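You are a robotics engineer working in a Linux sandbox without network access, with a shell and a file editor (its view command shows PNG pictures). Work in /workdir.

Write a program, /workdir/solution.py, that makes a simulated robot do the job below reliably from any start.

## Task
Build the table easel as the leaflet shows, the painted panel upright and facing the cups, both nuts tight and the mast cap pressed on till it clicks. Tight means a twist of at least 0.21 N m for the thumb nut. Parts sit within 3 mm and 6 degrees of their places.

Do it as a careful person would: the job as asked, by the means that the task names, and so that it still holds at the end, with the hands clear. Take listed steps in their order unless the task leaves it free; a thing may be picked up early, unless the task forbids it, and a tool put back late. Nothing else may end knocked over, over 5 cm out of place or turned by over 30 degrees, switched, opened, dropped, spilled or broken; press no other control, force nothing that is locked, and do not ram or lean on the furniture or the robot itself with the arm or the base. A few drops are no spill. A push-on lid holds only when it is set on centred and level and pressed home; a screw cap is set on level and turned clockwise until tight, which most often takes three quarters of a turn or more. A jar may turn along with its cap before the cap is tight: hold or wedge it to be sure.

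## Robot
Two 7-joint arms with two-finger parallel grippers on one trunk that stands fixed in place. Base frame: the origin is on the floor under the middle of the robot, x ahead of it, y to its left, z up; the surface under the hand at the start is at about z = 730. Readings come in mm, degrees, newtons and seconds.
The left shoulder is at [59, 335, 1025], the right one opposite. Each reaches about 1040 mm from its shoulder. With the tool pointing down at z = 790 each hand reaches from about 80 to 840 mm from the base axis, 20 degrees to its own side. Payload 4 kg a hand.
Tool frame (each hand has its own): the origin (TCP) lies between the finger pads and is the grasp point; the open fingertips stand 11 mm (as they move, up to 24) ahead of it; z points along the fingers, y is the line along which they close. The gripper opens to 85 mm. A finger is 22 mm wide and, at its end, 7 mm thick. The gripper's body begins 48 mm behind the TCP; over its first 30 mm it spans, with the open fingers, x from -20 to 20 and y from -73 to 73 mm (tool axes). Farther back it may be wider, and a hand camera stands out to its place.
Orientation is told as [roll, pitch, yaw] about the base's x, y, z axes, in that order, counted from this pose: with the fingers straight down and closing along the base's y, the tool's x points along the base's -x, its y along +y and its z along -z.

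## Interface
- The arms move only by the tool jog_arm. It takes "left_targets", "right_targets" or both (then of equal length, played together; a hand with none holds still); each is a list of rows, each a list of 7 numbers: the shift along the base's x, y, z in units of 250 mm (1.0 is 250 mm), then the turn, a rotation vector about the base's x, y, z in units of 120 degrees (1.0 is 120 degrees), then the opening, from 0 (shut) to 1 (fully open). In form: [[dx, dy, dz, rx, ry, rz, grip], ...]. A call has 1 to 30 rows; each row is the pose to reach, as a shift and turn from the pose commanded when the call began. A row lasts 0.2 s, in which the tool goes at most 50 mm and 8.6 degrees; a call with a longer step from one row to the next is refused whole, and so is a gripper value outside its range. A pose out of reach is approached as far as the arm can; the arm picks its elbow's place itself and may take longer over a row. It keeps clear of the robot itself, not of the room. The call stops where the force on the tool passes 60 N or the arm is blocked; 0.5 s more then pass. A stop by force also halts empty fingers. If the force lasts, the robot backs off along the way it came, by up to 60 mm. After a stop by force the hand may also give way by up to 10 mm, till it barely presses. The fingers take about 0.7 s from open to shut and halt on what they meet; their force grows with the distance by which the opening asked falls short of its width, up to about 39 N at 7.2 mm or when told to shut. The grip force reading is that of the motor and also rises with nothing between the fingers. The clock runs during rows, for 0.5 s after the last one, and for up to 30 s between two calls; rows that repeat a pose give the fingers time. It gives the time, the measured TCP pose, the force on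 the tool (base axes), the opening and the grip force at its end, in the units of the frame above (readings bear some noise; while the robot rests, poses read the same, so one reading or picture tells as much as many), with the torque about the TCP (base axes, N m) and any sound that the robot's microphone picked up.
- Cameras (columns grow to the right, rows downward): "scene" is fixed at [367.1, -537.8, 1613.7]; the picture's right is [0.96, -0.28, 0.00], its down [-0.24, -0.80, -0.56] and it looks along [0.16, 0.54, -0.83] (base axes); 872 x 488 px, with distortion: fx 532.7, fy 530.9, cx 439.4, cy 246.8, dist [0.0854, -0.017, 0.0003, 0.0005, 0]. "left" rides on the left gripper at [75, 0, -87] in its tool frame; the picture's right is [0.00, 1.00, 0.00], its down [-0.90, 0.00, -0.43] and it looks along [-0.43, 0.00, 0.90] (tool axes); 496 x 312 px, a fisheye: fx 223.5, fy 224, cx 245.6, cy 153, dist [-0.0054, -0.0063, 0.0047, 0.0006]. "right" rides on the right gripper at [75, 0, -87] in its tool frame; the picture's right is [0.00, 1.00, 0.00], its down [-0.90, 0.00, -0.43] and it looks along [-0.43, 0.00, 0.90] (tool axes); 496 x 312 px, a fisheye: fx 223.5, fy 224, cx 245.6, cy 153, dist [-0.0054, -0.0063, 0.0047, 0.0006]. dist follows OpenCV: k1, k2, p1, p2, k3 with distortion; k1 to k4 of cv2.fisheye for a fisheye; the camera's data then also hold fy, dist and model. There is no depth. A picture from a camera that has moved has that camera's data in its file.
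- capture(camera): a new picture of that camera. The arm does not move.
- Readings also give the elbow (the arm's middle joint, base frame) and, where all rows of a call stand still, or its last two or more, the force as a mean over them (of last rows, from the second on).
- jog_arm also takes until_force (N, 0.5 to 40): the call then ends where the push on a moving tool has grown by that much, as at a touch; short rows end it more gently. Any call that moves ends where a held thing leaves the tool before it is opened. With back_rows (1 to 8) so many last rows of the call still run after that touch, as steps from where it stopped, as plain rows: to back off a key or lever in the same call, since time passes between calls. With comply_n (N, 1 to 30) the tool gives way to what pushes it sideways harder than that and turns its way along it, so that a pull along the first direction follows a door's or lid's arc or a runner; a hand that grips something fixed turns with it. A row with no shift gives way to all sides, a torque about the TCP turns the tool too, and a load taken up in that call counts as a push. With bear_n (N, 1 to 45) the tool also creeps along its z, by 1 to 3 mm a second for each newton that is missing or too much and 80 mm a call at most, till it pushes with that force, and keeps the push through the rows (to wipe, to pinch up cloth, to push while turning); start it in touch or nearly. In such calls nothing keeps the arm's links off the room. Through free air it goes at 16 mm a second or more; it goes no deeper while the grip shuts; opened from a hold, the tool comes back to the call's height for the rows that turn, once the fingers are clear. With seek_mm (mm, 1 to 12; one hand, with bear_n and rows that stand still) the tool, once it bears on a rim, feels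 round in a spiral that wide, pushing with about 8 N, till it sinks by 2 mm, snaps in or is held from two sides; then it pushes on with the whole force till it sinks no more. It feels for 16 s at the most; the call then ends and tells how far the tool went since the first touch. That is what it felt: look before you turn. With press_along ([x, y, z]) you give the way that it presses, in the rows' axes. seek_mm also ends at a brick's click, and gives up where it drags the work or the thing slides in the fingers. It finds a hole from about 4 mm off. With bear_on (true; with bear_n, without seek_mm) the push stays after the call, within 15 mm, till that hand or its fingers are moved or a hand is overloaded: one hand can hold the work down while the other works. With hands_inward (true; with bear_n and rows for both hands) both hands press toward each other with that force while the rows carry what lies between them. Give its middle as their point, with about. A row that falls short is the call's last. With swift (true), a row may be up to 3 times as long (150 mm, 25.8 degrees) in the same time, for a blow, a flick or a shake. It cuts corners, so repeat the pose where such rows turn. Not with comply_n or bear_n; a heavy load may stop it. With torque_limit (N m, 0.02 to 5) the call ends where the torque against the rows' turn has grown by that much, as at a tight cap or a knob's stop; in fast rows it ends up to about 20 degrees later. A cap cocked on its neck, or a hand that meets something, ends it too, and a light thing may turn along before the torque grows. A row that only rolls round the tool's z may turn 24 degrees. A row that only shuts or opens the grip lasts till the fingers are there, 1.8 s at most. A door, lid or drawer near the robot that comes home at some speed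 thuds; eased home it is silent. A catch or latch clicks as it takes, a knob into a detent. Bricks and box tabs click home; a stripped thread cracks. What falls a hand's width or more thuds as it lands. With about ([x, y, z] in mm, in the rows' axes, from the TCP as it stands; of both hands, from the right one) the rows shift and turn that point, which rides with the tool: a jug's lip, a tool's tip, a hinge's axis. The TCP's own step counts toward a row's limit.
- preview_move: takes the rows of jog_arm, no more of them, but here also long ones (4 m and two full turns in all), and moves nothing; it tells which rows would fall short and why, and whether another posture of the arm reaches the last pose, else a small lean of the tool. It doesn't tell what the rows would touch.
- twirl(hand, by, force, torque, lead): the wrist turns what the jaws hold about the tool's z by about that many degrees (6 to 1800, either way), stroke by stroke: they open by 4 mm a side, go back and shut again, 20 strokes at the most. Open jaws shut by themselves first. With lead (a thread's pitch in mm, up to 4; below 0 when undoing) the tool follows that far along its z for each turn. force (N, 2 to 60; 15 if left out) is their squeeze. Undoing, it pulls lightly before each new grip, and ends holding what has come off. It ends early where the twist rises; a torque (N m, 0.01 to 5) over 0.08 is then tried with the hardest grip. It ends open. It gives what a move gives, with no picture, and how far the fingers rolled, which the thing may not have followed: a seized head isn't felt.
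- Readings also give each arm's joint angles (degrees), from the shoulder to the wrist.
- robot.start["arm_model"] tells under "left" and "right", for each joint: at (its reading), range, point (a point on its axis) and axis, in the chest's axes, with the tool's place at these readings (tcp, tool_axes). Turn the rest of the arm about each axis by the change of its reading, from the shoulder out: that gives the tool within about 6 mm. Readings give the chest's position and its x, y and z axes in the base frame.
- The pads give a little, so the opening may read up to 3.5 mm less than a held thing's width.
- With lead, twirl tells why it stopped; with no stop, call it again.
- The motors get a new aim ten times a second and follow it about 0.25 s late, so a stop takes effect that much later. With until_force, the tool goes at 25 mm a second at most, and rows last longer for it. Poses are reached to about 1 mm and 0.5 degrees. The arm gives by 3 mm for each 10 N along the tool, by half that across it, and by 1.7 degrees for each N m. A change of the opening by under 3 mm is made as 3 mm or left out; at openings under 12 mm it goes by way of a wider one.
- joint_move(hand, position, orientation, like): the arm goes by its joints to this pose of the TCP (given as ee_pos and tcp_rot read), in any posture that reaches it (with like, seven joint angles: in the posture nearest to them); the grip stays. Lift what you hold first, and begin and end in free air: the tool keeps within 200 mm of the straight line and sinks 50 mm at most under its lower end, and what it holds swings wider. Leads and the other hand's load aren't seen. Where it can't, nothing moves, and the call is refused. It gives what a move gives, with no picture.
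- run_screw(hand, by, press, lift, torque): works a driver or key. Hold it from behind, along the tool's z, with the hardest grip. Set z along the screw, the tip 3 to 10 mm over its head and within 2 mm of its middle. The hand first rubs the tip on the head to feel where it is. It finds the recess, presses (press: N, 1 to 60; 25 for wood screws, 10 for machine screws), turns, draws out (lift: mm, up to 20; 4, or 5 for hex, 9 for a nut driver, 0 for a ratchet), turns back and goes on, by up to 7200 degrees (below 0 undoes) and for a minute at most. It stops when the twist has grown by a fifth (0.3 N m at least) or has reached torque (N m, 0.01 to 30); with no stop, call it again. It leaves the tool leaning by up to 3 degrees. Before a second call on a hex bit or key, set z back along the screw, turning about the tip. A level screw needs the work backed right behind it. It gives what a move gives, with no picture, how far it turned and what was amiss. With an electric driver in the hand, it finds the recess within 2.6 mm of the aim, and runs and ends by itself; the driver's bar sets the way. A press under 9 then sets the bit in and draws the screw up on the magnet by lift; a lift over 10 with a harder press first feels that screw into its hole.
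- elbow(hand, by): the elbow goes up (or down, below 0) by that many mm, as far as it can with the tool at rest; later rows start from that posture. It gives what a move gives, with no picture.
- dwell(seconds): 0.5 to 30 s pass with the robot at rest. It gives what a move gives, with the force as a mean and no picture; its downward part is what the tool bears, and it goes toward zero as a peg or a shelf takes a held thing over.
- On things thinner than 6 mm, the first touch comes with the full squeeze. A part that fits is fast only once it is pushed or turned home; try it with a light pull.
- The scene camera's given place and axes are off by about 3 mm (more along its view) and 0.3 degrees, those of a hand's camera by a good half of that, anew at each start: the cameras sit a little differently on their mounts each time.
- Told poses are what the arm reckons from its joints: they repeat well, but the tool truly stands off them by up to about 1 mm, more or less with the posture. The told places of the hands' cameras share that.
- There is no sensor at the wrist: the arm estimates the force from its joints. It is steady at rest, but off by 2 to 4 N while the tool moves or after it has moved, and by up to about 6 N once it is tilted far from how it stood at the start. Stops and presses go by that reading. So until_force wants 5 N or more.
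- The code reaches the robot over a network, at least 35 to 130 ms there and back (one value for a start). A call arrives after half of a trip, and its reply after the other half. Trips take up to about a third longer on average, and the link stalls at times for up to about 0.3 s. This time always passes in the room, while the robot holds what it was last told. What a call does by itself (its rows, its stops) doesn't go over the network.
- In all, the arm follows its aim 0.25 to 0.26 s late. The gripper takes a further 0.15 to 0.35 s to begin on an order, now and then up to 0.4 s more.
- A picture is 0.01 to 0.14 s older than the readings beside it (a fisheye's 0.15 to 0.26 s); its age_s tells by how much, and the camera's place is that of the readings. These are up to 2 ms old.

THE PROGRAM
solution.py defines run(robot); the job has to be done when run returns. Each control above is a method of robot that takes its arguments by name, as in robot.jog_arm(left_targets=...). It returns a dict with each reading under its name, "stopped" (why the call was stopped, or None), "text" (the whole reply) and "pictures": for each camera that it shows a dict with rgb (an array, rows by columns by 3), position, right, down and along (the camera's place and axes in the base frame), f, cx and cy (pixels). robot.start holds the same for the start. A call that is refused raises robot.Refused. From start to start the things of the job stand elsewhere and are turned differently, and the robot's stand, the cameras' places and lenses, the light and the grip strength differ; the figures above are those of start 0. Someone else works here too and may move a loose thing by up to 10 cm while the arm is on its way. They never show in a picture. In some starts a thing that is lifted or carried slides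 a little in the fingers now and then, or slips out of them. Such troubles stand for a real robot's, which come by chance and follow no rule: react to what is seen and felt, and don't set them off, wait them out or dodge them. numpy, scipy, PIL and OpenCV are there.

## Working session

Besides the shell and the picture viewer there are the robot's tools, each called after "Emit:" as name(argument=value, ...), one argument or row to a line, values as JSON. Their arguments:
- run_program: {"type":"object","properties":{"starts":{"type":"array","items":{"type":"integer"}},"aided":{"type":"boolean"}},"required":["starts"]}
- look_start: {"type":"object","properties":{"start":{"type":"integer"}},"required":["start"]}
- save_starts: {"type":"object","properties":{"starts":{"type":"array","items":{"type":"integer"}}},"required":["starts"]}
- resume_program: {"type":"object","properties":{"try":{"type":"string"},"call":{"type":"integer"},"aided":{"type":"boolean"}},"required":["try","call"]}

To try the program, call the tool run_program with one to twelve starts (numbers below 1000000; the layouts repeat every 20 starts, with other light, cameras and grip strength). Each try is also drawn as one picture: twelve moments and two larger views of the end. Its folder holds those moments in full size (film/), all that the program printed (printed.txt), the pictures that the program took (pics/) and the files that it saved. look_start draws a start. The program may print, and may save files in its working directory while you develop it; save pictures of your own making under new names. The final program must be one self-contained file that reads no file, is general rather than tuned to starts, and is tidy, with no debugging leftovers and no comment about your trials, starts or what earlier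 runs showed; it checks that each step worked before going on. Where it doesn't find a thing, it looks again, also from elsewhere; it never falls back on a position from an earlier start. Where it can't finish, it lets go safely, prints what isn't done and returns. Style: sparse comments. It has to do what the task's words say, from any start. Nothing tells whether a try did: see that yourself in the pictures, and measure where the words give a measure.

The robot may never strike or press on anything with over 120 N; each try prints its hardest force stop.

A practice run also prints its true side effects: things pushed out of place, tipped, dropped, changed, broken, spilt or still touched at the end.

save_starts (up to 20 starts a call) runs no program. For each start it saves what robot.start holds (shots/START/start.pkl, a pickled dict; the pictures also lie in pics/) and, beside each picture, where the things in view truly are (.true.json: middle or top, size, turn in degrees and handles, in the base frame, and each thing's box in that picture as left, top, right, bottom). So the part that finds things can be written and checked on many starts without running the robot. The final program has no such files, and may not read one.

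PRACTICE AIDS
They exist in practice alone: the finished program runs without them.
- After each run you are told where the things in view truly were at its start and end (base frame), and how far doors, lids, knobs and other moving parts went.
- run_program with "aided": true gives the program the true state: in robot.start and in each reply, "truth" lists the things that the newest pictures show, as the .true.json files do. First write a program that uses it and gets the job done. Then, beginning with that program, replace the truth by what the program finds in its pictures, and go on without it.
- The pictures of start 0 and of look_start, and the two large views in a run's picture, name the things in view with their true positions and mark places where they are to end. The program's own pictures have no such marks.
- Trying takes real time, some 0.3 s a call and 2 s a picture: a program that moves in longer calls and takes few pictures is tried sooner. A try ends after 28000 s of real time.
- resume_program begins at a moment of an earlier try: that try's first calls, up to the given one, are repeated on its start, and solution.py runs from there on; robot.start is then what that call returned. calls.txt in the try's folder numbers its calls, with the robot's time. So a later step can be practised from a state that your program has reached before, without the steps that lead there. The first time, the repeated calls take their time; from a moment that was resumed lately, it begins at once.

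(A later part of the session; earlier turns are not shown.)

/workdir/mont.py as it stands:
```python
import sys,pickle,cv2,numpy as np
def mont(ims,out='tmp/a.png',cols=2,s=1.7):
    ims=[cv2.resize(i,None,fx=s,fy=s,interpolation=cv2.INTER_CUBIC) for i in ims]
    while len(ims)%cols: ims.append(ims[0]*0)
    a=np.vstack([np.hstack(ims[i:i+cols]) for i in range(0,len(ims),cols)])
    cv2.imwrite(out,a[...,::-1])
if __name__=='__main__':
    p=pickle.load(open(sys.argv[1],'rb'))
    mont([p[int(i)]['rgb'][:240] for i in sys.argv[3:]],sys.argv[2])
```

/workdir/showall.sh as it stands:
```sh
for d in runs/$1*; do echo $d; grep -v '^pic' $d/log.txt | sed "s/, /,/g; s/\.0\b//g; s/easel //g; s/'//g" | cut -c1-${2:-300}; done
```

Emit:
run_program(
  starts=[12,6,5,25],
  aided=true,
)

```text
start 12: the program ran to its end; ended at 50 s after 40 calls; force stops 0; side effects: none; picture: runs/011_start12/film.png
truly, at the start (base frame, mm): easel upright middle [502.0, 240.0, 752.0], turned -90.0 degrees; thick washer middle [365.0, -135.0, 752.0], turned -90.0 degrees; white water cup middle [480.0, -338.0, 759.0], turned 59.0 degrees; easel upright middle [502.0, 296.0, 752.0], turned -90.0 degrees; thick washer middle [365.0, -185.0, 752.0], turned -90.0 degrees; white water cup middle [654.0, -212.0, 759.0], turned -149.0 degrees; dark peg middle [453.0, -125.0, 750.0], turned -90.0 degrees; dark peg middle [453.0, -177.0, 750.0], turned -90.0 degrees; dark peg middle [437.0, -229.0, 750.0], turned -90.0 degrees; grooved ledge middle [325.0, 79.0, 757.0], turned 80.0 degrees; easel cross rail middle [490.0, 360.0, 753.0], turned 0.0 degrees; short mast middle [412.0, 427.0, 749.0], turned -90.0 degrees; painted panel middle [599.0, -245.0, 817.0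], turned -90.0 degrees; panel clamp middle [518.0, 427.0, 753.0], turned -90.0 degrees; thumb nut middle [418.0, -52.0, 749.0], turned -5.0 degrees; thumb nut middle [501.0, -234.0, 749.0], turned 148.0 degrees
truly, at the end (base frame, mm): easel upright middle [502.0, 240.0, 752.0], turned -90.0 degrees; thick washer middle [365.0, -135.0, 752.0], turned -90.0 degrees; white water cup middle [480.0, -338.0, 759.0], turned 59.0 degrees; easel upright middle [502.0, 296.0, 752.0], turned -90.0 degrees; thick washer middle [365.0, -185.0, 752.0], turned -90.0 degrees; white water cup middle [654.0, -212.0, 759.0], turned -149.0 degrees; dark peg middle [453.0, -125.0, 750.0], turned -90.0 degrees; dark peg middle [453.0, -177.0, 750.0], turned -90.0 degrees; dark peg middle [437.0, -229.0, 750.0], turned -90.0 degrees; grooved ledge middle [325.0, 79.0, 757.0], turned 80.0 degrees; easel cross rail middle [490.0, 360.0, 753.0], turned 0.0 degrees; short mast middle [412.0, 427.0, 749.0], turned -90.0 degrees; painted panel middle [598.0, -245.0, 817.0], turned -90.0 degrees; panel clamp middle [518.0, 427.0, 753.0], turned -90.0 degrees; thumb nut middle [418.0, -52.0, 749.0], turned -5.0 degrees; thumb nut middle [501.0, -234.0, 749.0], turned 148.0 degrees

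start 6: the program ran to its end; ended at 121 s after 77 calls; force stops 0; side effects: none; picture: runs/011_start6/film.png
truly, at the start (base frame, mm): easel upright middle [502.0, 240.0, 752.0], turned -90.0 degrees; thick washer middle [365.0, -135.0, 752.0], turned -90.0 degrees; white water cup middle [459.0, -304.0, 759.0], turned -84.0 degrees; easel upright middle [502.0, 296.0, 752.0], turned -90.0 degrees; thick washer middle [365.0, -185.0, 752.0], turned -90.0 degrees; white water cup middle [551.0, -315.0, 759.0], turned -45.0 degrees; dark peg middle [453.0, -125.0, 750.0], turned -90.0 degrees; dark peg middle [453.0, -177.0, 750.0], turned -90.0 degrees; dark peg middle [437.0, -229.0, 750.0], turned -90.0 degrees; grooved ledge middle [375.0, 55.0, 757.0], turned -90.0 degrees; easel cross rail middle [490.0, 360.0, 753.0], turned 0.0 degrees; short mast middle [412.0, 427.0, 749.0], turned -90.0 degrees; painted panel middle [598.0, -245.0, 817.0], turned -90.0 degrees; panel clamp middle [373.0, 497.0, 743.0], turned -25.0 degrees; thumb nut middle [390.0, -273.0, 749.0], turned -95.0 degrees; thumb nut middle [352.0, -227.0, 749.0], turned -13.0 degrees
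truly, at the end (base frame, mm): easel upright middle [502.0, 240.0, 752.0], turned -90.0 degrees; thick washer middle [365.0, -135.0, 752.0], turned -90.0 degrees; white water cup middle [458.0, -305.0, 759.0], turned -83.0 degrees; easel upright middle [502.0, 296.0, 752.0], turned -90.0 degrees; thick washer middle [365.0, -185.0, 752.0], turned -90.0 degrees; white water cup middle [551.0, -315.0, 759.0], turned -45.0 degrees; dark peg middle [453.0, -125.0, 750.0], turned -90.0 degrees; dark peg middle [453.0, -177.0, 750.0], turned -90.0 degrees; dark peg middle [437.0, -229.0, 750.0], turned -90.0 degrees; grooved ledge middle [375.0, 9.0, 757.0], turned -90.0 degrees; easel cross rail middle [490.0, 360.0, 753.0], turned 0.0 degrees; short mast middle [412.0, 427.0, 749.0], turned -90.0 degrees; painted panel middle [598.0, -245.0, 817.0], turned -90.0 degrees; panel clamp middle [373.0, 497.0, 743.0], turned -25.0 degrees; thumb nut middle [390.0, -273.0, 749.0], turned -94.0 degrees; thumb nut middle [352.0, -227.0, 749.0], turned -13.0 degrees

start 5: the program ran to its end; ended at 108 s after 58 calls; force stops 0; side effects: none; picture: runs/011_start5/film.png
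truly, at the start (base frame, mm): easel upright middle [502.0, 240.0, 752.0], turned -90.0 degrees; thick washer middle [365.0, -135.0, 752.0], turned -90.0 degrees; white water cup middle [490.0, -325.0, 759.0], turned -26.0 degrees; easel upright middle [502.0, 296.0, 752.0], turned -90.0 degrees; thick washer middle [365.0, -185.0, 752.0], turned -90.0 degrees; white water cup middle [547.0, -257.0, 759.0], turned 149.0 degrees; dark peg middle [453.0, -125.0, 750.0], turned -90.0 degrees; dark peg middle [453.0, -177.0, 750.0], turned -90.0 degrees; dark peg middle [437.0, -229.0, 750.0], turned -90.0 degrees; grooved ledge middle [375.0, 55.0, 757.0], turned -90.0 degrees; easel cross rail middle [623.0, 451.0, 753.0], turned -47.0 degrees; short mast middle [412.0, 427.0, 749.0], turned -90.0 degrees; painted panel middle [598.0, -245.0, 817.0], turned -90.0 degrees; panel clamp middle [472.0, 484.0, 749.0], turned -79.0 degrees; thumb nut middle [314.0, -119.0, 740.0], turned 74.0 degrees; thumb nut middle [413.0, -353.0, 749.0], turned 153.0 degrees
truly, at the end (base frame, mm): easel upright middle [560.0, -35.0, 850.0], turned -90.0 degrees; thick washer middle [559.0, -35.0, 938.0], turned -98.0 degrees; easel upright middle [560.0, 145.0, 850.0], turned -90.0 degrees; thick washer middle [365.0, -185.0, 752.0], turned -90.0 degrees; white water cup middle [547.0, -257.0, 759.0], turned 149.0 degrees; dark peg middle [453.0, -125.0, 750.0], turned -89.0 degrees; dark peg middle [453.0, -177.0, 750.0], turned -89.0 degrees; dark peg middle [437.0, -229.0, 750.0], turned -90.0 degrees; grooved ledge middle [375.0, 55.0, 757.0], turned -90.0 degrees; easel cross rail middle [560.0, 55.0, 925.0], turned -90.0 degrees; short mast middle [412.0, 427.0, 749.0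], turned -90.0 degrees; painted panel middle [597.0, -245.0, 817.0], turned -90.0 degrees; panel clamp middle [472.0, 484.0, 749.0], turned -79.0 degrees; thumb nut middle [314.0, -119.0, 740.0], turned 73.0 degrees; thumb nut middle [692.0, 13.0, 744.0], turned -1.0 degrees; mast cap middle [350.0, 346.0, 753.0], turned 83.0 degrees

start 25: the program ran to its end; ended at 184 s after 92 calls; force stops 0; side effects: none; picture: runs/011_start25/film.png
truly, at the start (base frame, mm): easel upright middle [502.0, 240.0, 752.0], turned -90.0 degrees; thick washer middle [365.0, -135.0, 752.0], turned -90.0 degrees; white water cup middle [490.0, -325.0, 759.0], turned -26.0 degrees; easel upright middle [502.0, 296.0, 752.0], turned -90.0 degrees; thick washer middle [365.0, -185.0, 752.0], turned -90.0 degrees; white water cup middle [547.0, -257.0, 759.0], turned 149.0 degrees; dark peg middle [453.0, -125.0, 750.0], turned -90.0 degrees; dark peg middle [453.0, -177.0, 750.0], turned -90.0 degrees; dark peg middle [437.0, -229.0, 750.0], turned -90.0 degrees; grooved ledge middle [375.0, 55.0, 757.0], turned -90.0 degrees; easel cross rail middle [623.0, 451.0, 753.0], turned -47.0 degrees; short mast middle [412.0, 427.0, 749.0], turned -90.0 degrees; painted panel middle [598.0, -245.0, 817.0], turned -90.0 degrees; panel clamp middle [472.0, 484.0, 749.0], turned -79.0 degrees; thumb nut middle [314.0, -119.0, 740.0], turned 74.0 degrees; thumb nut middle [413.0, -353.0, 749.0], turned 153.0 degrees
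truly, at the end (base frame, mm): easel upright middle [560.0, -35.0, 850.0], turned -92.0 degrees; thick washer middle [560.0, -35.0, 938.0], turned -90.0 degrees; white water cup middle [490.0, -325.0, 759.0], turned -26.0 degrees; easel upright middle [560.0, 145.0, 850.0], turned -90.0 degrees; thick washer middle [365.0, -185.0, 752.0], turned -90.0 degrees; white water cup middle [547.0, -257.0, 759.0], turned 149.0 degrees; dark peg middle [453.0, -126.0, 750.0], turned -87.0 degrees; dark peg middle [453.0, -178.0, 750.0], turned -87.0 degrees; dark peg middle [437.0, -230.0, 750.0], turned -93.0 degrees; grooved ledge middle [375.0, 55.0, 757.0], turned -90.0 degrees; easel cross rail middle [560.0, 55.0, 925.0], turned -90.0 degrees; short mast middle [412.0, 427.0, 749.0], turned -90.0 degrees; painted panel middle [597.0, -245.0, 817.0], turned -90.0 degrees; panel clamp middle [472.0, 484.0, 749.0], turned -79.0 degrees; thumb nut middle [314.0, -119.0, 740.0], turned 73.0 degrees; thumb nut middle [560.0, -35.0, 947.0], turned 177.0 degrees
```

```bash
cd /workdir && for s in 5 25; do grep -v '^pic' runs/011_start$s/log.txt | sed "s/, /,/g; s/\.0\b//g; s/easel //g; s/'//g" | cut -c1-230 | tail -n +6; echo; done; python mont.py runs/011_start12/pics.pkl tmp/a.png 0 1 2 3 4 5 6 7 8 9; cat runs/011_start12/log.txt | grep -v pic; python mont.py runs/011_start6/pics.pkl tmp/b.png 0 2 3 4 5 7 9 10 12 14
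```

```text
STOP ow 12 (left hand): the force on the tool changed by as muc
in t 50 [560,54.9,940.2] [-0.1,0.1,90.2] F [-1.4,2.3,-1.5] M [-0.55,-0.08,0.07] op 26 38.6
   [(upright,[560,-35,850],-90,0),(upright,[560,145,850],-90,0),(cross rail,[560,55,925],-90,0)]
in t 65.9 [559.7,-35,960.6] [0.1,-0.1,0] F [0.2,0.6,1] M [0.11,0.19,0.07] op 22 38.4
   [(thick washer,[560,-36,938],-91,0),(thick washer,[365,-185,752],-90,0)]
nut t 74.4 [412.2,-352.6,767] [0.1,-0.1,0.1] F [0.3,1.1,-0.6] M [-0.01,0.08,0.11] op 27.9 39.1
   [(thumb nut,[314,-119,740],73,29),(thumb nut,[562,-36,965],153,0)]
STOP ow 4 (right hand): the force on the tool changed by as muc
in t 80.6 [561.2,-34.8,976.9] [0.1,-0.1,0.1] F [1,0.1,1.5] M [0.07,0.26,-0.01] op 27.9 39
   [(thumb nut,[314,-119,740],73,29),(thumb nut,[562,-36,959],153,0)]
twirl t 106 [560.3,-33.4,975.5] [0.3,0,-129.7] F [-0.4,-0.4,0.4] M [0.28,0.11,-0.1] op 0 28.7 fingers rolled: 310 strokes: 2
the grip shut on nothing
   [(upright,[560,-35,850],-90,0),(upright,[560,145,850],-90,0),(thumb nut,[314,-119,740],73,29),(thumb nut,[692,13,744],-1,90)]
   [(upright,[560,-35,850],-90,0),(upright,[560,145,850],-90,0),(thumb nut,[314,-119,740],73,29),(thumb nut,[692,13,744],-1,90)]

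in t 52.1 [560.4,54.8,940.2] [0.1,0.2,90.2] F [0.6,-0.4,0.1] M [0.08,-0.03,0.34] op 26 40.2
   [(upright,[560,-35,850],-90,0),(upright,[560,145,850],-89,0),(cross rail,[560,56,925],-90,0)]
in t 69.4 [559.9,-34.1,960.7] [0.1,-0.1,-0.1] F [-0.1,1.2,0.6] M [-0.04,-0.07,0.18] op 22 39.4
   [(thick washer,[561,-34,938],-90,0),(thick washer,[365,-185,752],-90,0)]
nut t 77.9 [413.9,-353.4,767.9] [-0.1,-0.2,0] F [-1,1.5,1.6] M [-0.28,-0.26,-0.01] op 28.1 40
   [(thumb nut,[314,-119,740],73,29),(thumb nut,[560,-35,964],153,0)]
STOP ow 5 (right hand): the force on the tool changed by as muc
in t 85.6 [561.2,-34,973.2] [-0.2,0.1,0] F [1.1,0.7,1.7] M [-0.07,0.07,0.02] op 28.1 40.1
   [(thumb nut,[314,-119,740],73,29),(thumb nut,[560,-34,954],153,0)]
turn t 90.9 [560.9,-34.1,972.4] [-0.1,0,54.4] F [-1.1,-0.5,0.2] M [-0.08,-0.15,0.06] op 28.1 40
None [57.2,51.1,65.6,62.5,-45.1,90.3,-128.9]
open t 92.2 [561,-34.2,972.4] [0,0,54.5] F [-0.9,-0.1,0.5] M [0.01,-0.19,0.04] op 36.9 0
back t 97.4 [560.9,-34.5,972.9] [-0.1,0,0.5] F [-1,-0.5,-0.4] M [0.13,-0.16,-0.03] op 36.9 0.1
   [(thumb nut,[314,-119,740],73,29),(thumb nut,[560,-35,953],-152,0)]
shut t 98.8 [560.8,-34.3,972.4] [-0.2,0,0.1] F [-1.1,0,-1] M [0,-0.2,0.03] op 28.1 39.1
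turn t 103.9 [560.3,-34.2,971.5] [-0.1,0,54.7] F [-1.8,1.2,-0.7] M [-0.24,-0.41,0.03] op 28.1 39.4
None [58.2,52.5,69.3,62.8,-47.8,91.6,-127.1]
open t 105.3 [560.4,-34.3,971.5] [-0.1,0,54.8] F [-1.8,1.3,-0.6] M [-0.23,-0.43,0] op 36.9 0
back t 110.3 [561.5,-34.8,971.4] [-0.2,-0.1,0.3] F [0.1,0.7,-0.9] M [-0.21,-0.07,-0.05] op 36.9 0
   [(thumb nut,[314,-119,740],73,29),(thumb nut,[560,-35,952],-98,0)]
shut t 112 [560.5,-34.1,971.3] [-0.2,0,0.2] F [0.6,0.3,-1] M [-0.13,-0.03,-0.04] op 27.6 39.8
turn t 117.9 [560.3,-34.1,970.4] [-0.2,0.1,54.6] F [0.4,1.2,0.8] M [-0.36,0,-0.05] op 27.6 40.1
None [58.4,52.6,69.6,63,-47.9,91.5,-127.1]
open t 119.4 [560.3,-34.2,970.5] [-0.2,0.1,54.7] F [0.4,1,0.9] M [-0.32,-0.04,-0.07] op 36.4 0.2
back t 124.5 [560.7,-35.1,970.3] [-0.1,0,0.5] F [-0.8,1.1,0.1] M [-0.11,-0.18,-0.03] op 36.4 0.1
   [(thumb nut,[314,-119,740],73,29),(thumb nut,[560,-35,951],-43,0)]
shut t 126.1 [560.7,-35,970.1] [-0.1,0,0.1] F [-0.5,0.7,0.3] M [-0.09,-0.15,-0.01] op 27.2 39.6
turn t 131.2 [560.6,-34.5,969.4] [-0.2,0.2,54.5] F [-2.8,1.1,0.5] M [-0.2,-0.42,-0.03] op 27.2 39.9
None [58.3,52.7,69.5,62.9,-47.9,91.5,-127.2]
open t 132.7 [560.7,-34.5,969.3] [-0.2,0.2,54.6] F [-2.9,0.8,0.6] M [-0.16,-0.48,-0.04] op 36.4 0
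back t 137.7 [561.1,-35,969.5] [-0.2,-0.1,0.5] F [-0.6,0.7,0.3] M [-0.04,-0.05,-0.03] op 36.4 0
   [(thumb nut,[314,-119,740],73,29),(thumb nut,[560,-35,950],11,0)]
shut t 139.1 [561,-34.8,969.2] [-0.2,-0.1,0.4] F [-1,0.8,0] M [-0.07,-0.15,-0.02] op 27.6 40.1
turn t 145.1 [560.5,-34.5,968.4] [-0.1,-0.2,54.5] F [0.3,-0.3,-0.6] M [-0.07,-0.19,0.02] op 27.2 40
None [58.4,52.5,69.3,63.6,-48.1,90.9,-126.9]
open t 146.5 [560.5,-34.5,968.4] [-0.1,-0.2,54.6] F [0.2,-0.3,-0.5] M [-0.05,-0.15,0] op 36.4 0.1
back t 151.5 [561.6,-35.2,968.7] [0.1,0.1,0.1] F [-0.8,1,-1.5] M [-0.23,-0.14,-0.1] op 36.4 0
   [(thumb nut,[314,-119,740],73,28),(thumb nut,[560,-35,949],67,0)]
shut t 153.1 [560.8,-34,968.2] [0.1,0.1,0] F [-0.4,0,-2.1] M [-0.08,-0.09,-0.12] op 27.6 39.5
turn t 160.6 [560.5,-34.5,967.2] [0,-0.1,54.5] F [0,0.2,-0.1] M [-0.08,0.01,-0.05] op 27.6 39.5
None [58.3,52.8,69.6,63.4,-48.4,91.2,-126.8]
open t 161.9 [560.5,-34.5,967.2] [0,-0.1,54.6] F [0,0.2,-0.2] M [-0.01,-0.04,-0.05] op 36.9 0
back t 167 [561,-35,967.6] [0,0,0.5] F [-1.1,0.2,-0.2] M [0.03,-0.16,-0.03] op 36.9 0
   [(thumb nut,[314,-119,740],73,28),(thumb nut,[560,-35,948],122,0)]
shut t 168.6 [560.5,-34.4,966.9] [0,0.1,-0.1] F [-1.6,0.2,0] M [0.05,-0.21,0] op 28.1 39.2
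turn t 173.8 [560.9,-34.5,966] [0,0.1,54.7] F [-1.5,0.7,-0.1] M [-0.13,-0.09,0.03] op 28.1 39.9
None [58.1,52.9,69.2,63.2,-48.1,91.2,-126.9]
open t 175.2 [560.9,-34.7,966.1] [0,0.1,54.7] F [-1,0.9,-0.3] M [-0.14,-0.2,0.01] op 36.9 0
back t 180.2 [560.9,-34.9,966.3] [0,0,0.2] F [-1.6,0.9,-0.1] M [-0.1,-0.31,-0.02] op 36.9 0.1
   [(thumb nut,[314,-119,740],73,28),(thumb nut,[560,-35,947],177,0)]
shut t 181.6 [560.7,-34.8,966.2] [0,0,0.2] F [-1,1,0.3] M [-0.11,-0.24,-0.03] op 28.1 39.7
   [(upright,[560,-35,850],-92,0),(upright,[560,145,850],-90,0),(thumb nut,[314,-119,740],73,28),(thumb nut,[560,-35,947],177,0)]
```

View /workdir/tmp/a.png

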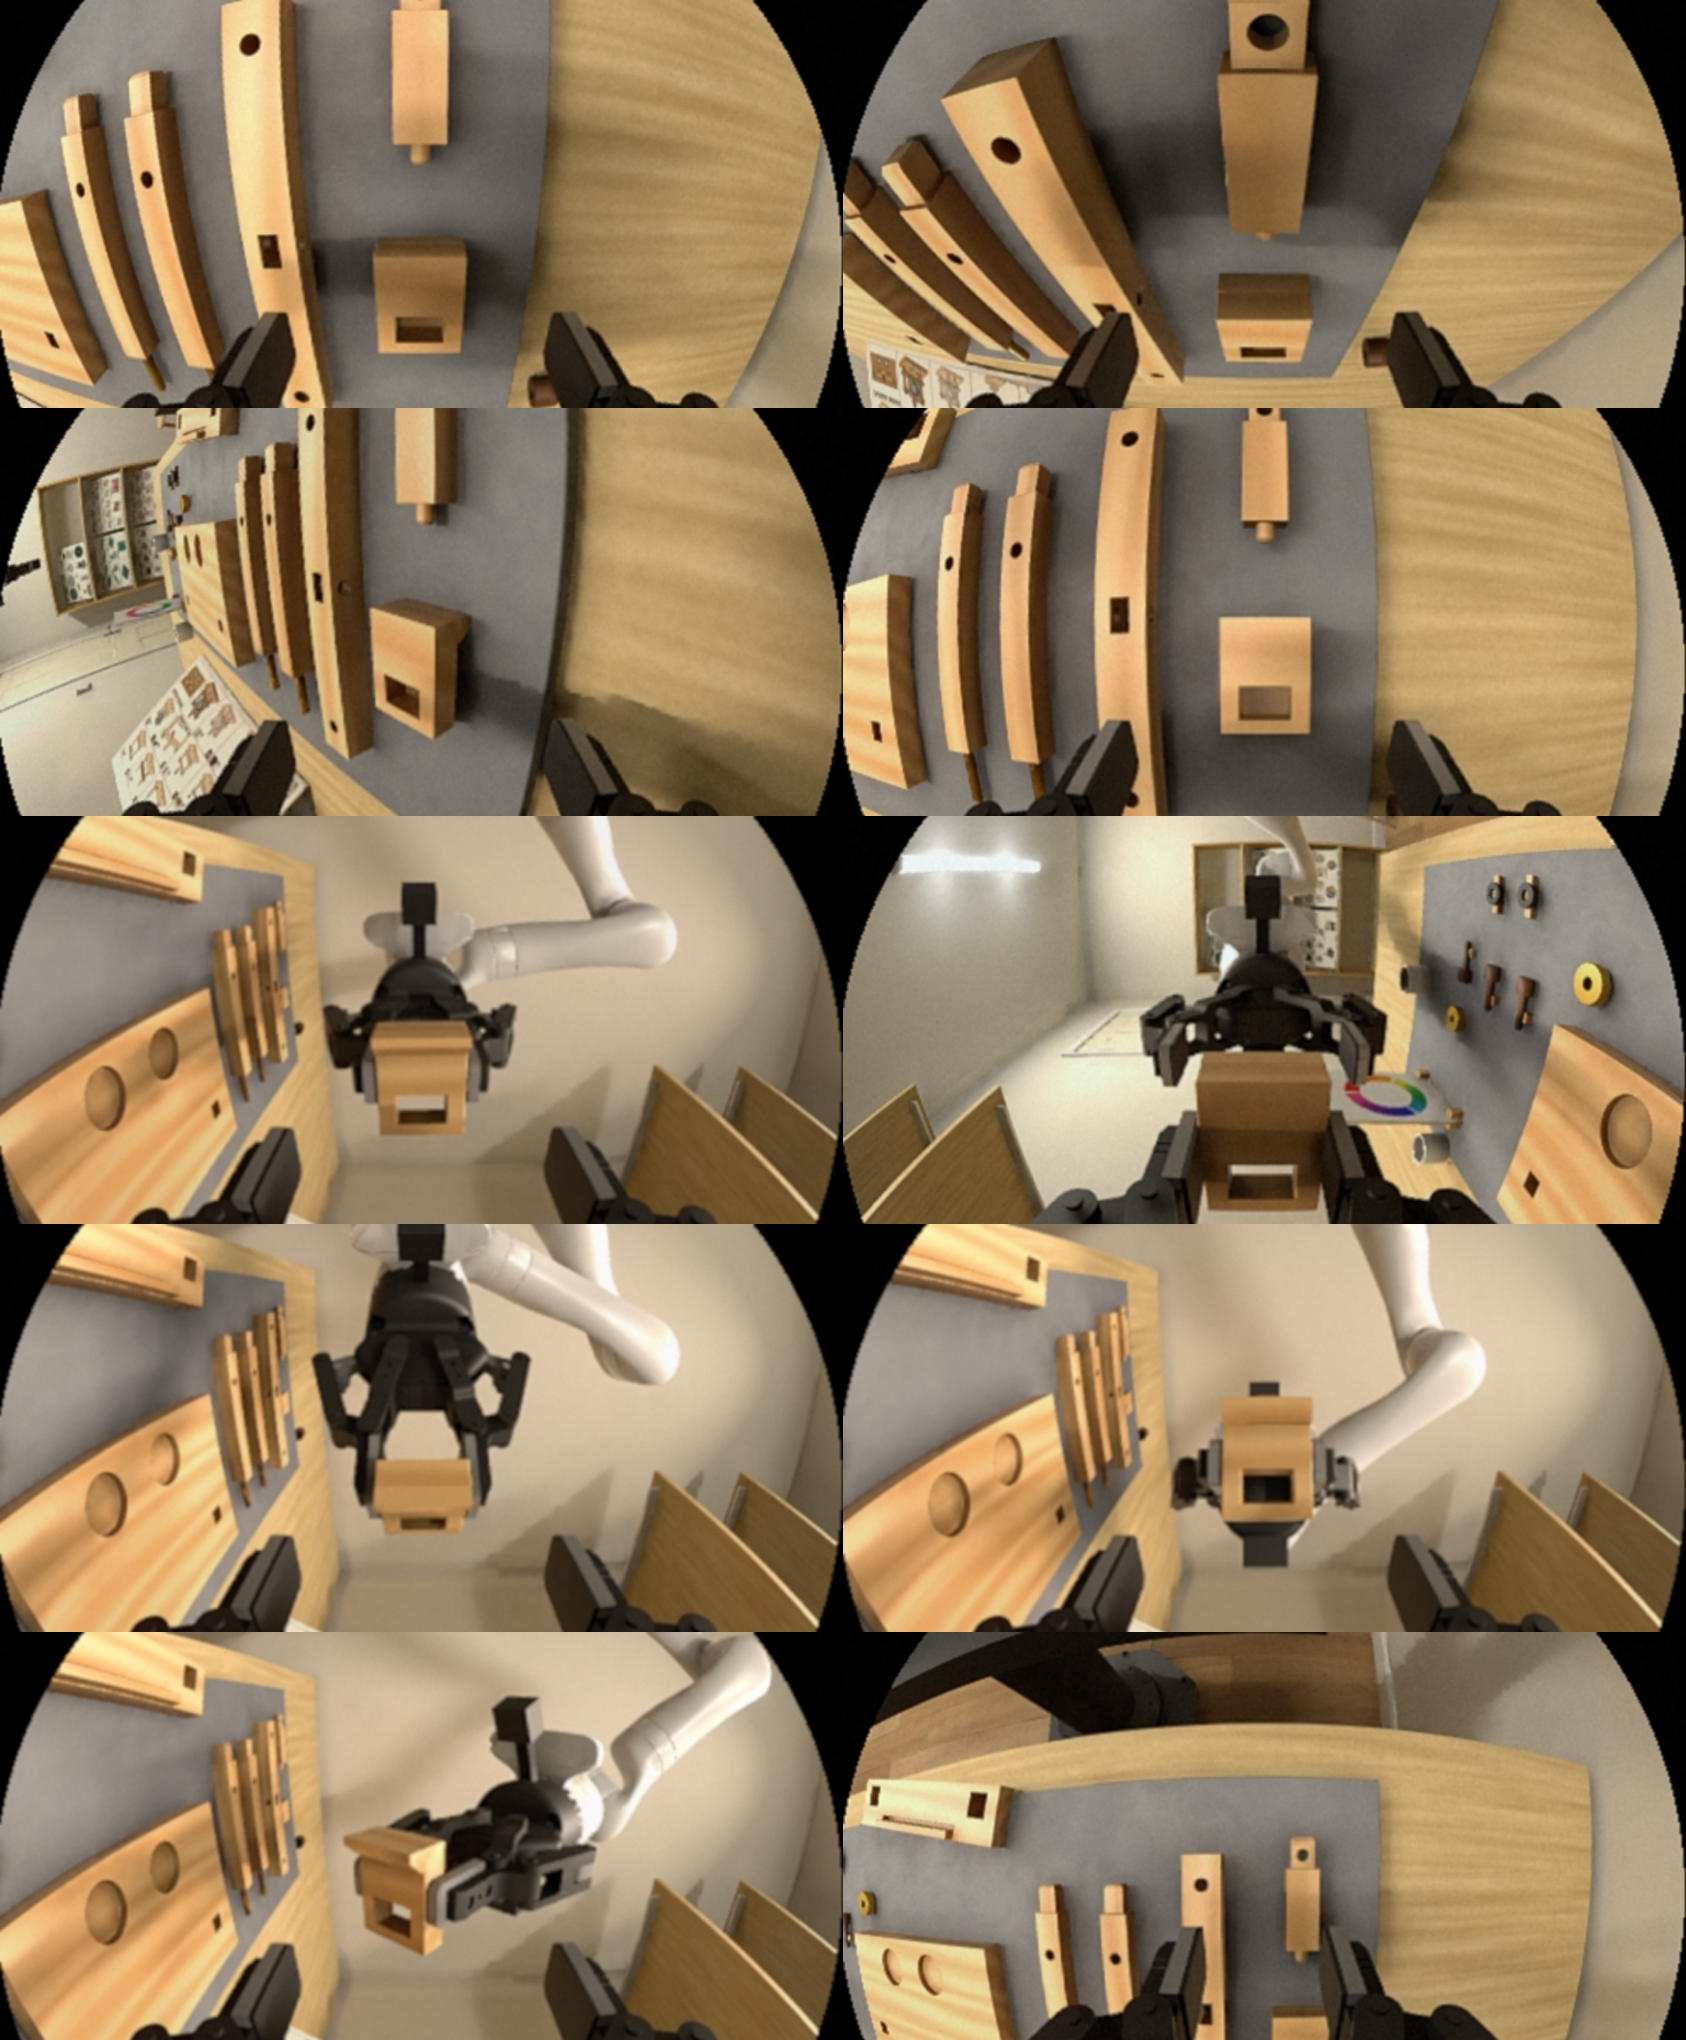

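View /workdir/tmp/b.png

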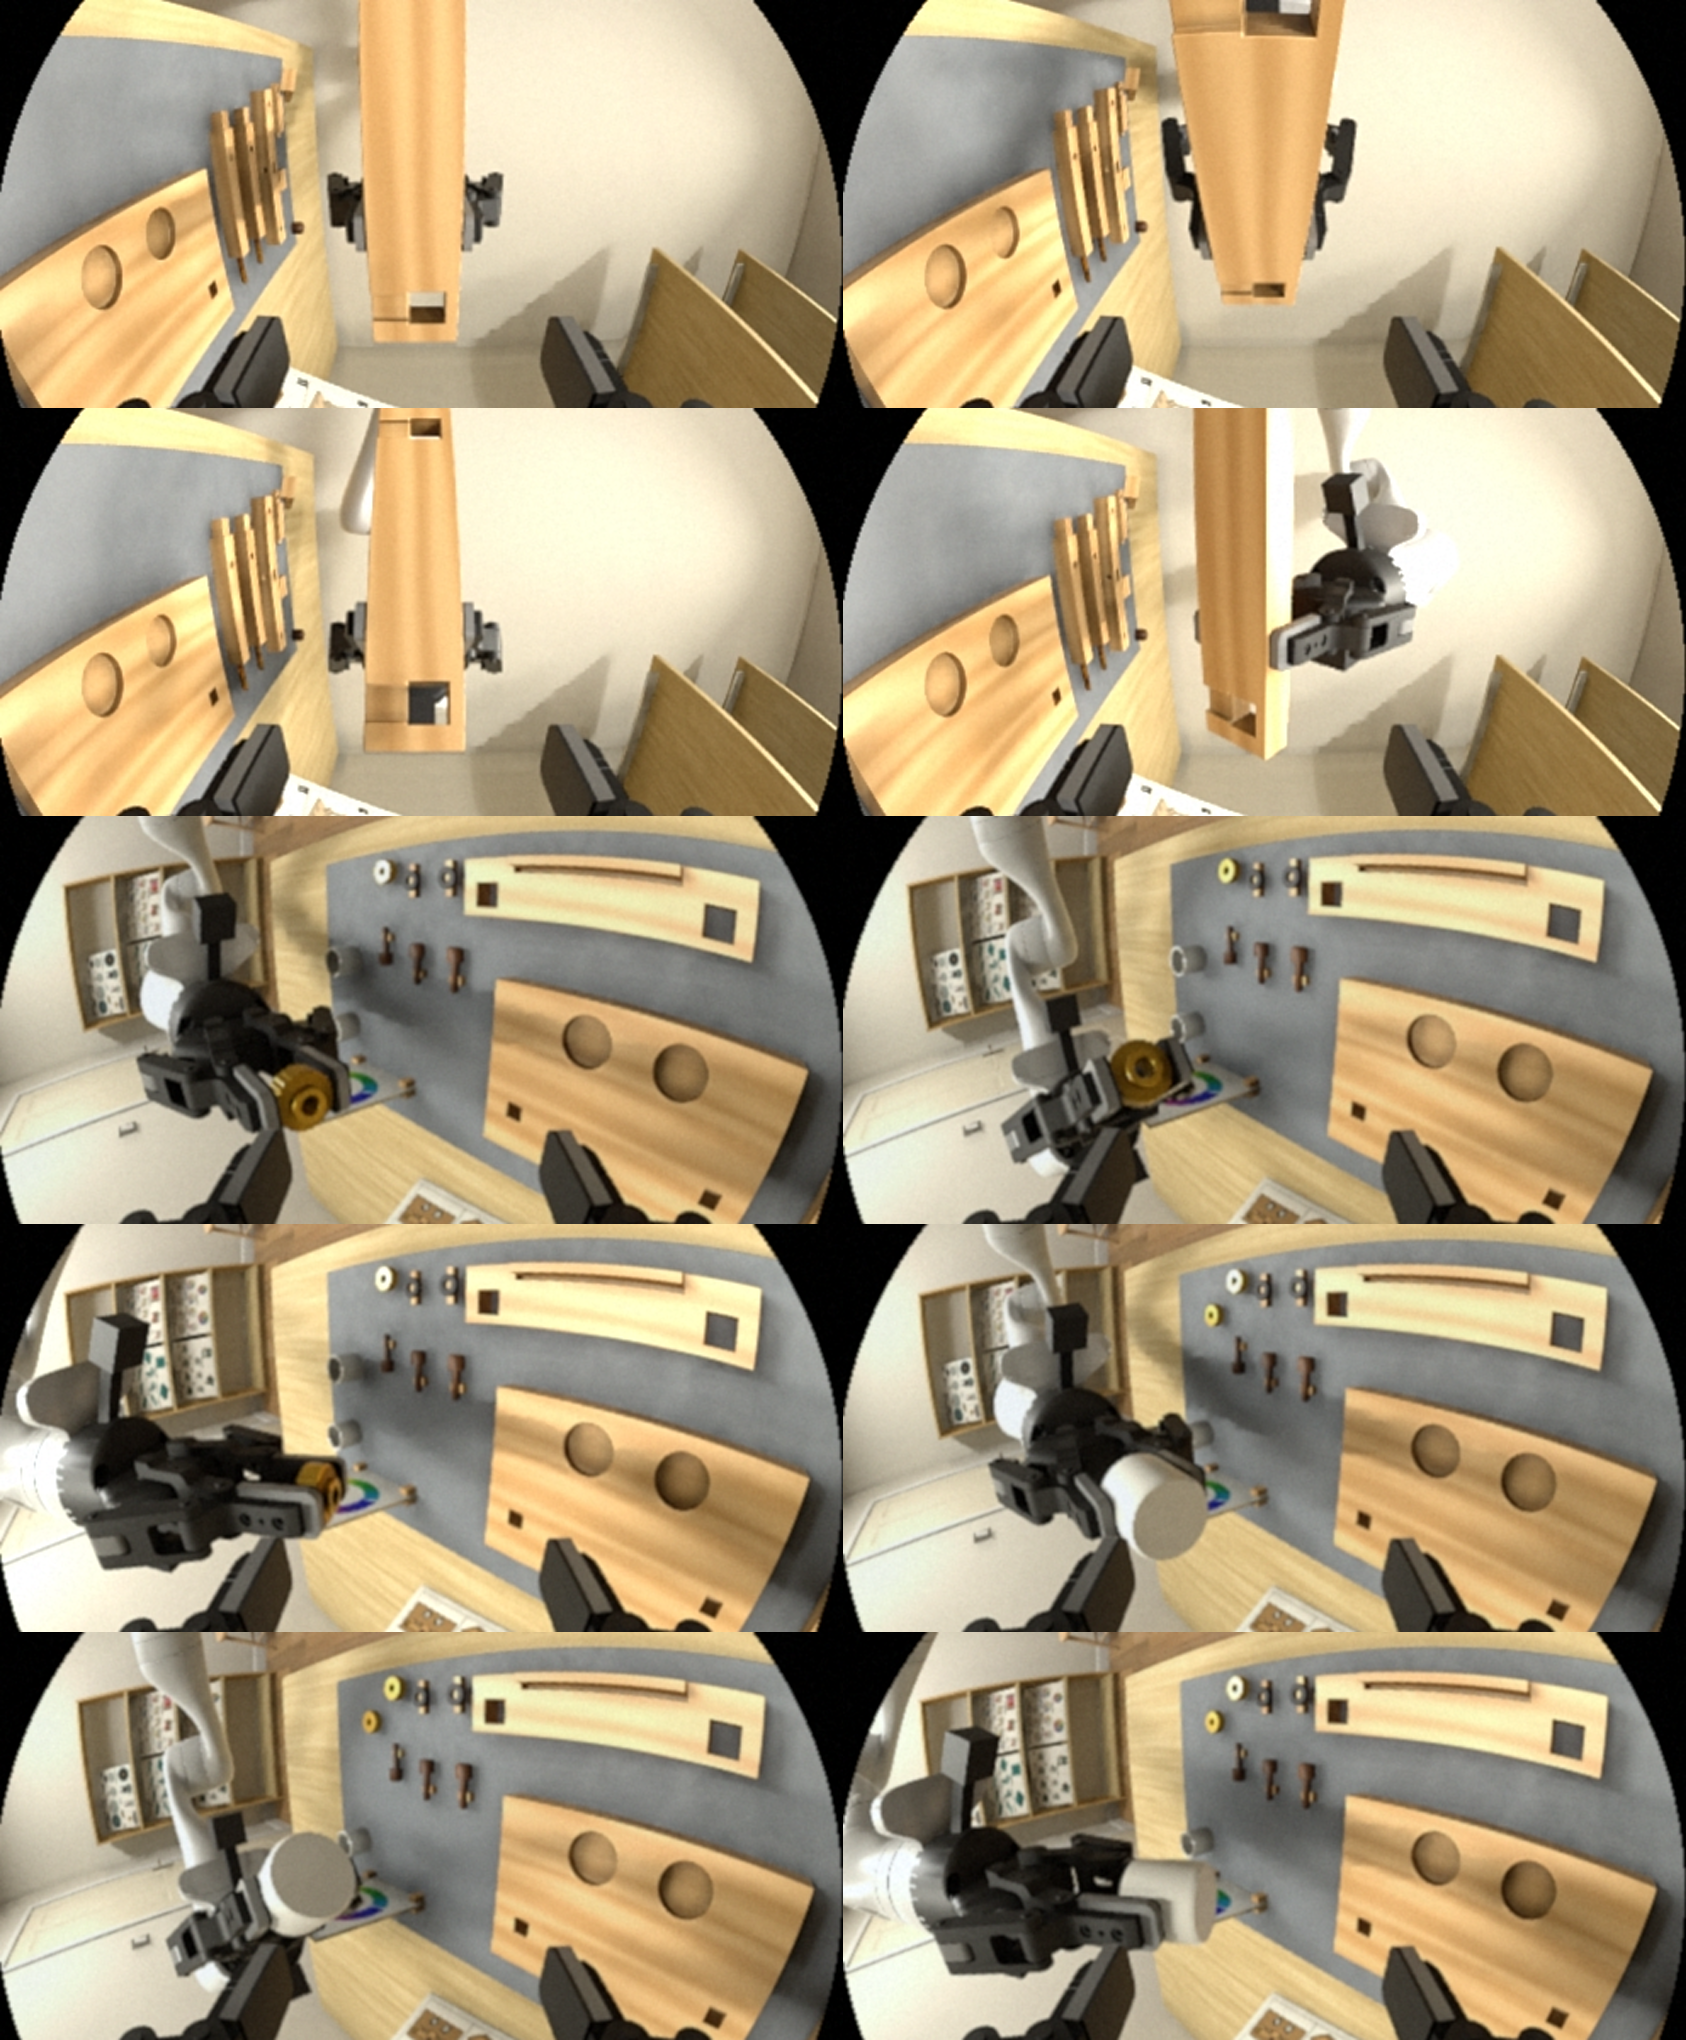

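```bash
cd /workdir
mkdir -p src && cat > src/a_geom.py <<'E'
"""Builds the table easel with two arms and their hand cameras. Units: mm, degrees, newtons."""
import itertools

import cv2
import numpy as np
from scipy.spatial.transform import Rotation

cv2.setNumThreads(1)

X, Y, Z = np.eye(3)
DOWN = np.diag([-1., 1., -1.])
TABLE, MAT = 730., 742.


class Failed(Exception):
    pass


# ---------------------------------------------------------------- rigid motions

def norm(v):
    return np.sqrt(np.sum(np.square(v), axis=-1))


def unit(v):
    v = np.asarray(v, float)
    return v / (norm(v)[..., None] + 1e-12)


def cross(a, b):
    return a[..., [1, 2, 0]] * b[..., [2, 0, 1]] - a[..., [2, 0, 1]] * b[..., [1, 2, 0]]


def rot(vector):
    return cv2.Rodrigues(np.radians(np.asarray(vector, float)))[0]


def rotvec(R):
    return Rotation.from_matrix(R).as_rotvec(degrees=True)


def angle(a, b):
    return np.degrees(np.arccos(np.clip(unit(a) @ unit(b), -1, 1)))


def swing(a, b):
    """The shortest turn that takes direction a to direction b."""
    axis = cross(unit(a), unit(b))
    if norm(axis) < 1e-6:
        axis = cross(unit(a), X if abs(unit(a)[0]) < .9 else Y)
    return rot(unit(axis) * angle(a, b))


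def pose(p=(0, 0, 0), R=np.eye(3)):
    T = np.eye(4)
    T[:3, :3], T[:3, 3] = R, p
    return T


def inv(T):
    return pose(-T[:3, :3].T @ T[:3, 3], T[:3, :3].T)


def place(T, points):
    return np.asarray(points, float) @ T[:3, :3].T + T[:3, 3]


def shifted(T, d):
    return pose(T[:3, 3] + d, T[:3, :3])


def turned(T, vector, about=None):
    R = rot(vector)
    about = T[:3, 3] if about is None else about
    return pose(about + R @ (T[:3, 3] - about), R @ T[:3, :3])


def gap(A, B):
    """Distance and angle between two poses."""
    cosine = (np.sum(A[:3, :3] * B[:3, :3]) - 1) / 2
    return norm(A[:3, 3] - B[:3, 3]), np.degrees(np.arccos(np.clip(cosine, -1, 1)))


def between(A, B, mm=48., degrees=8.2):
    """Evenly spaced poses after A up to B."""
    d, r = B[:3, 3] - A[:3, 3], rotvec(B[:3, :3] @ A[:3, :3].T)
    n = int(max(1, np.ceil(norm(d) / mm), np.ceil(norm(r) / degrees)))
    return [pose(A[:3, 3] + d * i / n, rot(r * i / n) @ A[:3, :3]) for i in range(1, n + 1)]
E
cat > ex3.py <<'E'
import pickle
LOG=open('log.txt','w',buffering=1)
def log(*a): print(*a,file=LOG)
np.set_printoptions(precision=2,suppress=True,linewidth=200)
class B:
    def __init__(s,robot):
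        s.r=robot; s.last=dict(robot.start); s.aim={h:s.at(h) for h in('left','right')}; s.pics=[]
        for h in ('left','right'): s.keep(h,robot.start)
    def at(s,h): return pose(s.last[h+'_ee_pos'],Rotation.from_euler('xyz',s.last[h+'_tcp_rot'],degrees=True).as_matrix()@DOWN)
    def play(s,paths,**kw):
        n=max(map(len,paths.values())); a={}
        for h,p in paths.items():
            p=p+p[-1:]*(n-len(p)); A=s.aim[h]
            a[h+'_targets']=[[*map(float,(T[:3,3]-A[:3,3])/250),*map(float,rotvec(T[:3,:3]@A[:3,:3].T)/120),1.0] for T in p]; s.aim[h]=p[-1]
        o=s.r.jog_arm(**a,**kw); s.last.update(o)
        if o['stopped'] or 'reach' in o['text']: log('!!',o['stopped'],[l for l in o['text'].split('\n') if 'reach' in l])
    def keep(s,h,o):
        c=dict(o['pictures'][h]); c['hands']={k:(s.at(k)[:3,3],s.at(k)[:3,:3],s.last[k+'_opening']) for k in('left','right')}; c['cam']=h; c['truth']=o.get('truth'); s.pics.append(c)
    def cap(s,h):
        o=s.r.capture(camera=h); s.last.update(o); s.keep(h,o)
    def err(s,h): 
        T=s.at(h); return np.r_[T[:3,3]-s.aim[h][:3,3],rotvec(T[:3,:3]@s.aim[h][:3,:3].T)]
def run(robot):
    b=B(robot); T=robot.start['truth']
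    O=np.array(min([t for t in T if 'upright' in t['name']],key=lambda t:t['centre'][1])['centre'])-[552,240,752]
    for x,z,pitch,dy in [(440,990,15,0),(440,990,15,160),(440,990,15,320),(540,1010,-5,320),(540,1010,-5,160),(540,1010,-5,0)]:
        R=rot(Y*pitch)@DOWN; P={}
        for h,y in (('left',130),('right',-350)):
            G=pose(O+[x,y+dy,z]-R@[75,0,-87],R); P[h]=between(b.aim[h],G)+[G]
        b.play(P); e0=b.err('left'); t0=b.last['t']; b.cap('left'); e1=b.err('left'); b.cap('right'); log(t0,b.last['t'],e0,e1,b.err('left'),b.err('right'))
    pickle.dump(b.pics,open('pics.pkl','wb'))
    if O[0]==-50 and O[1]==0:
        h='left'; G=pose(O+[610,77,940],rot(Z*90)@DOWN)
        b.play({'right':between(b.aim['right'],pose([450,-400,1000],DOWN)),h:between(b.aim[h],shifted(G,Z*40))})
        b.play({h:between(b.aim[h],G)}); log('arrive',b.err(h)); b.last.update(robot.dwell(seconds=1)); log('dwell',b.err(h))
        log('plain small steps')
        for d in ([.3,0],[.6,0],[1,0],[1.5,0],[1,0],[.5,0],[0,0],[0,.5],[0,1],[0,1.5],[0,1],[0,.5],[0,0]):
            b.play({h:[shifted(G,[*d,0])]}); log(d,b.at(h)[:3,3]-G[:3,3],b.err(h)[3:])
        log('with hop')
        for d in ([0,0],[0,0],[.3,0],[.6,0],[1,0],[.5,0],[0,0],[0,.5],[0,1],[0,.5],[0,0]):
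            H=shifted(G,[*d,0]); b.play({h:[shifted(H,Z*8),shifted(H,Z*8),shifted(H,Z*4),H]}); log(d,b.at(h)[:3,3]-G[:3,3],b.err(h)[3:])
        log('down in steps')
        for k in range(1,6):
            b.play({h:[shifted(G,-Z*2*k)]},until_force=8); log(b.last['t'],b.err(h),b.last['left_ft_force'])
E
cat src/a_geom.py ex3.py > solution.py
```

```text
(no output)
```

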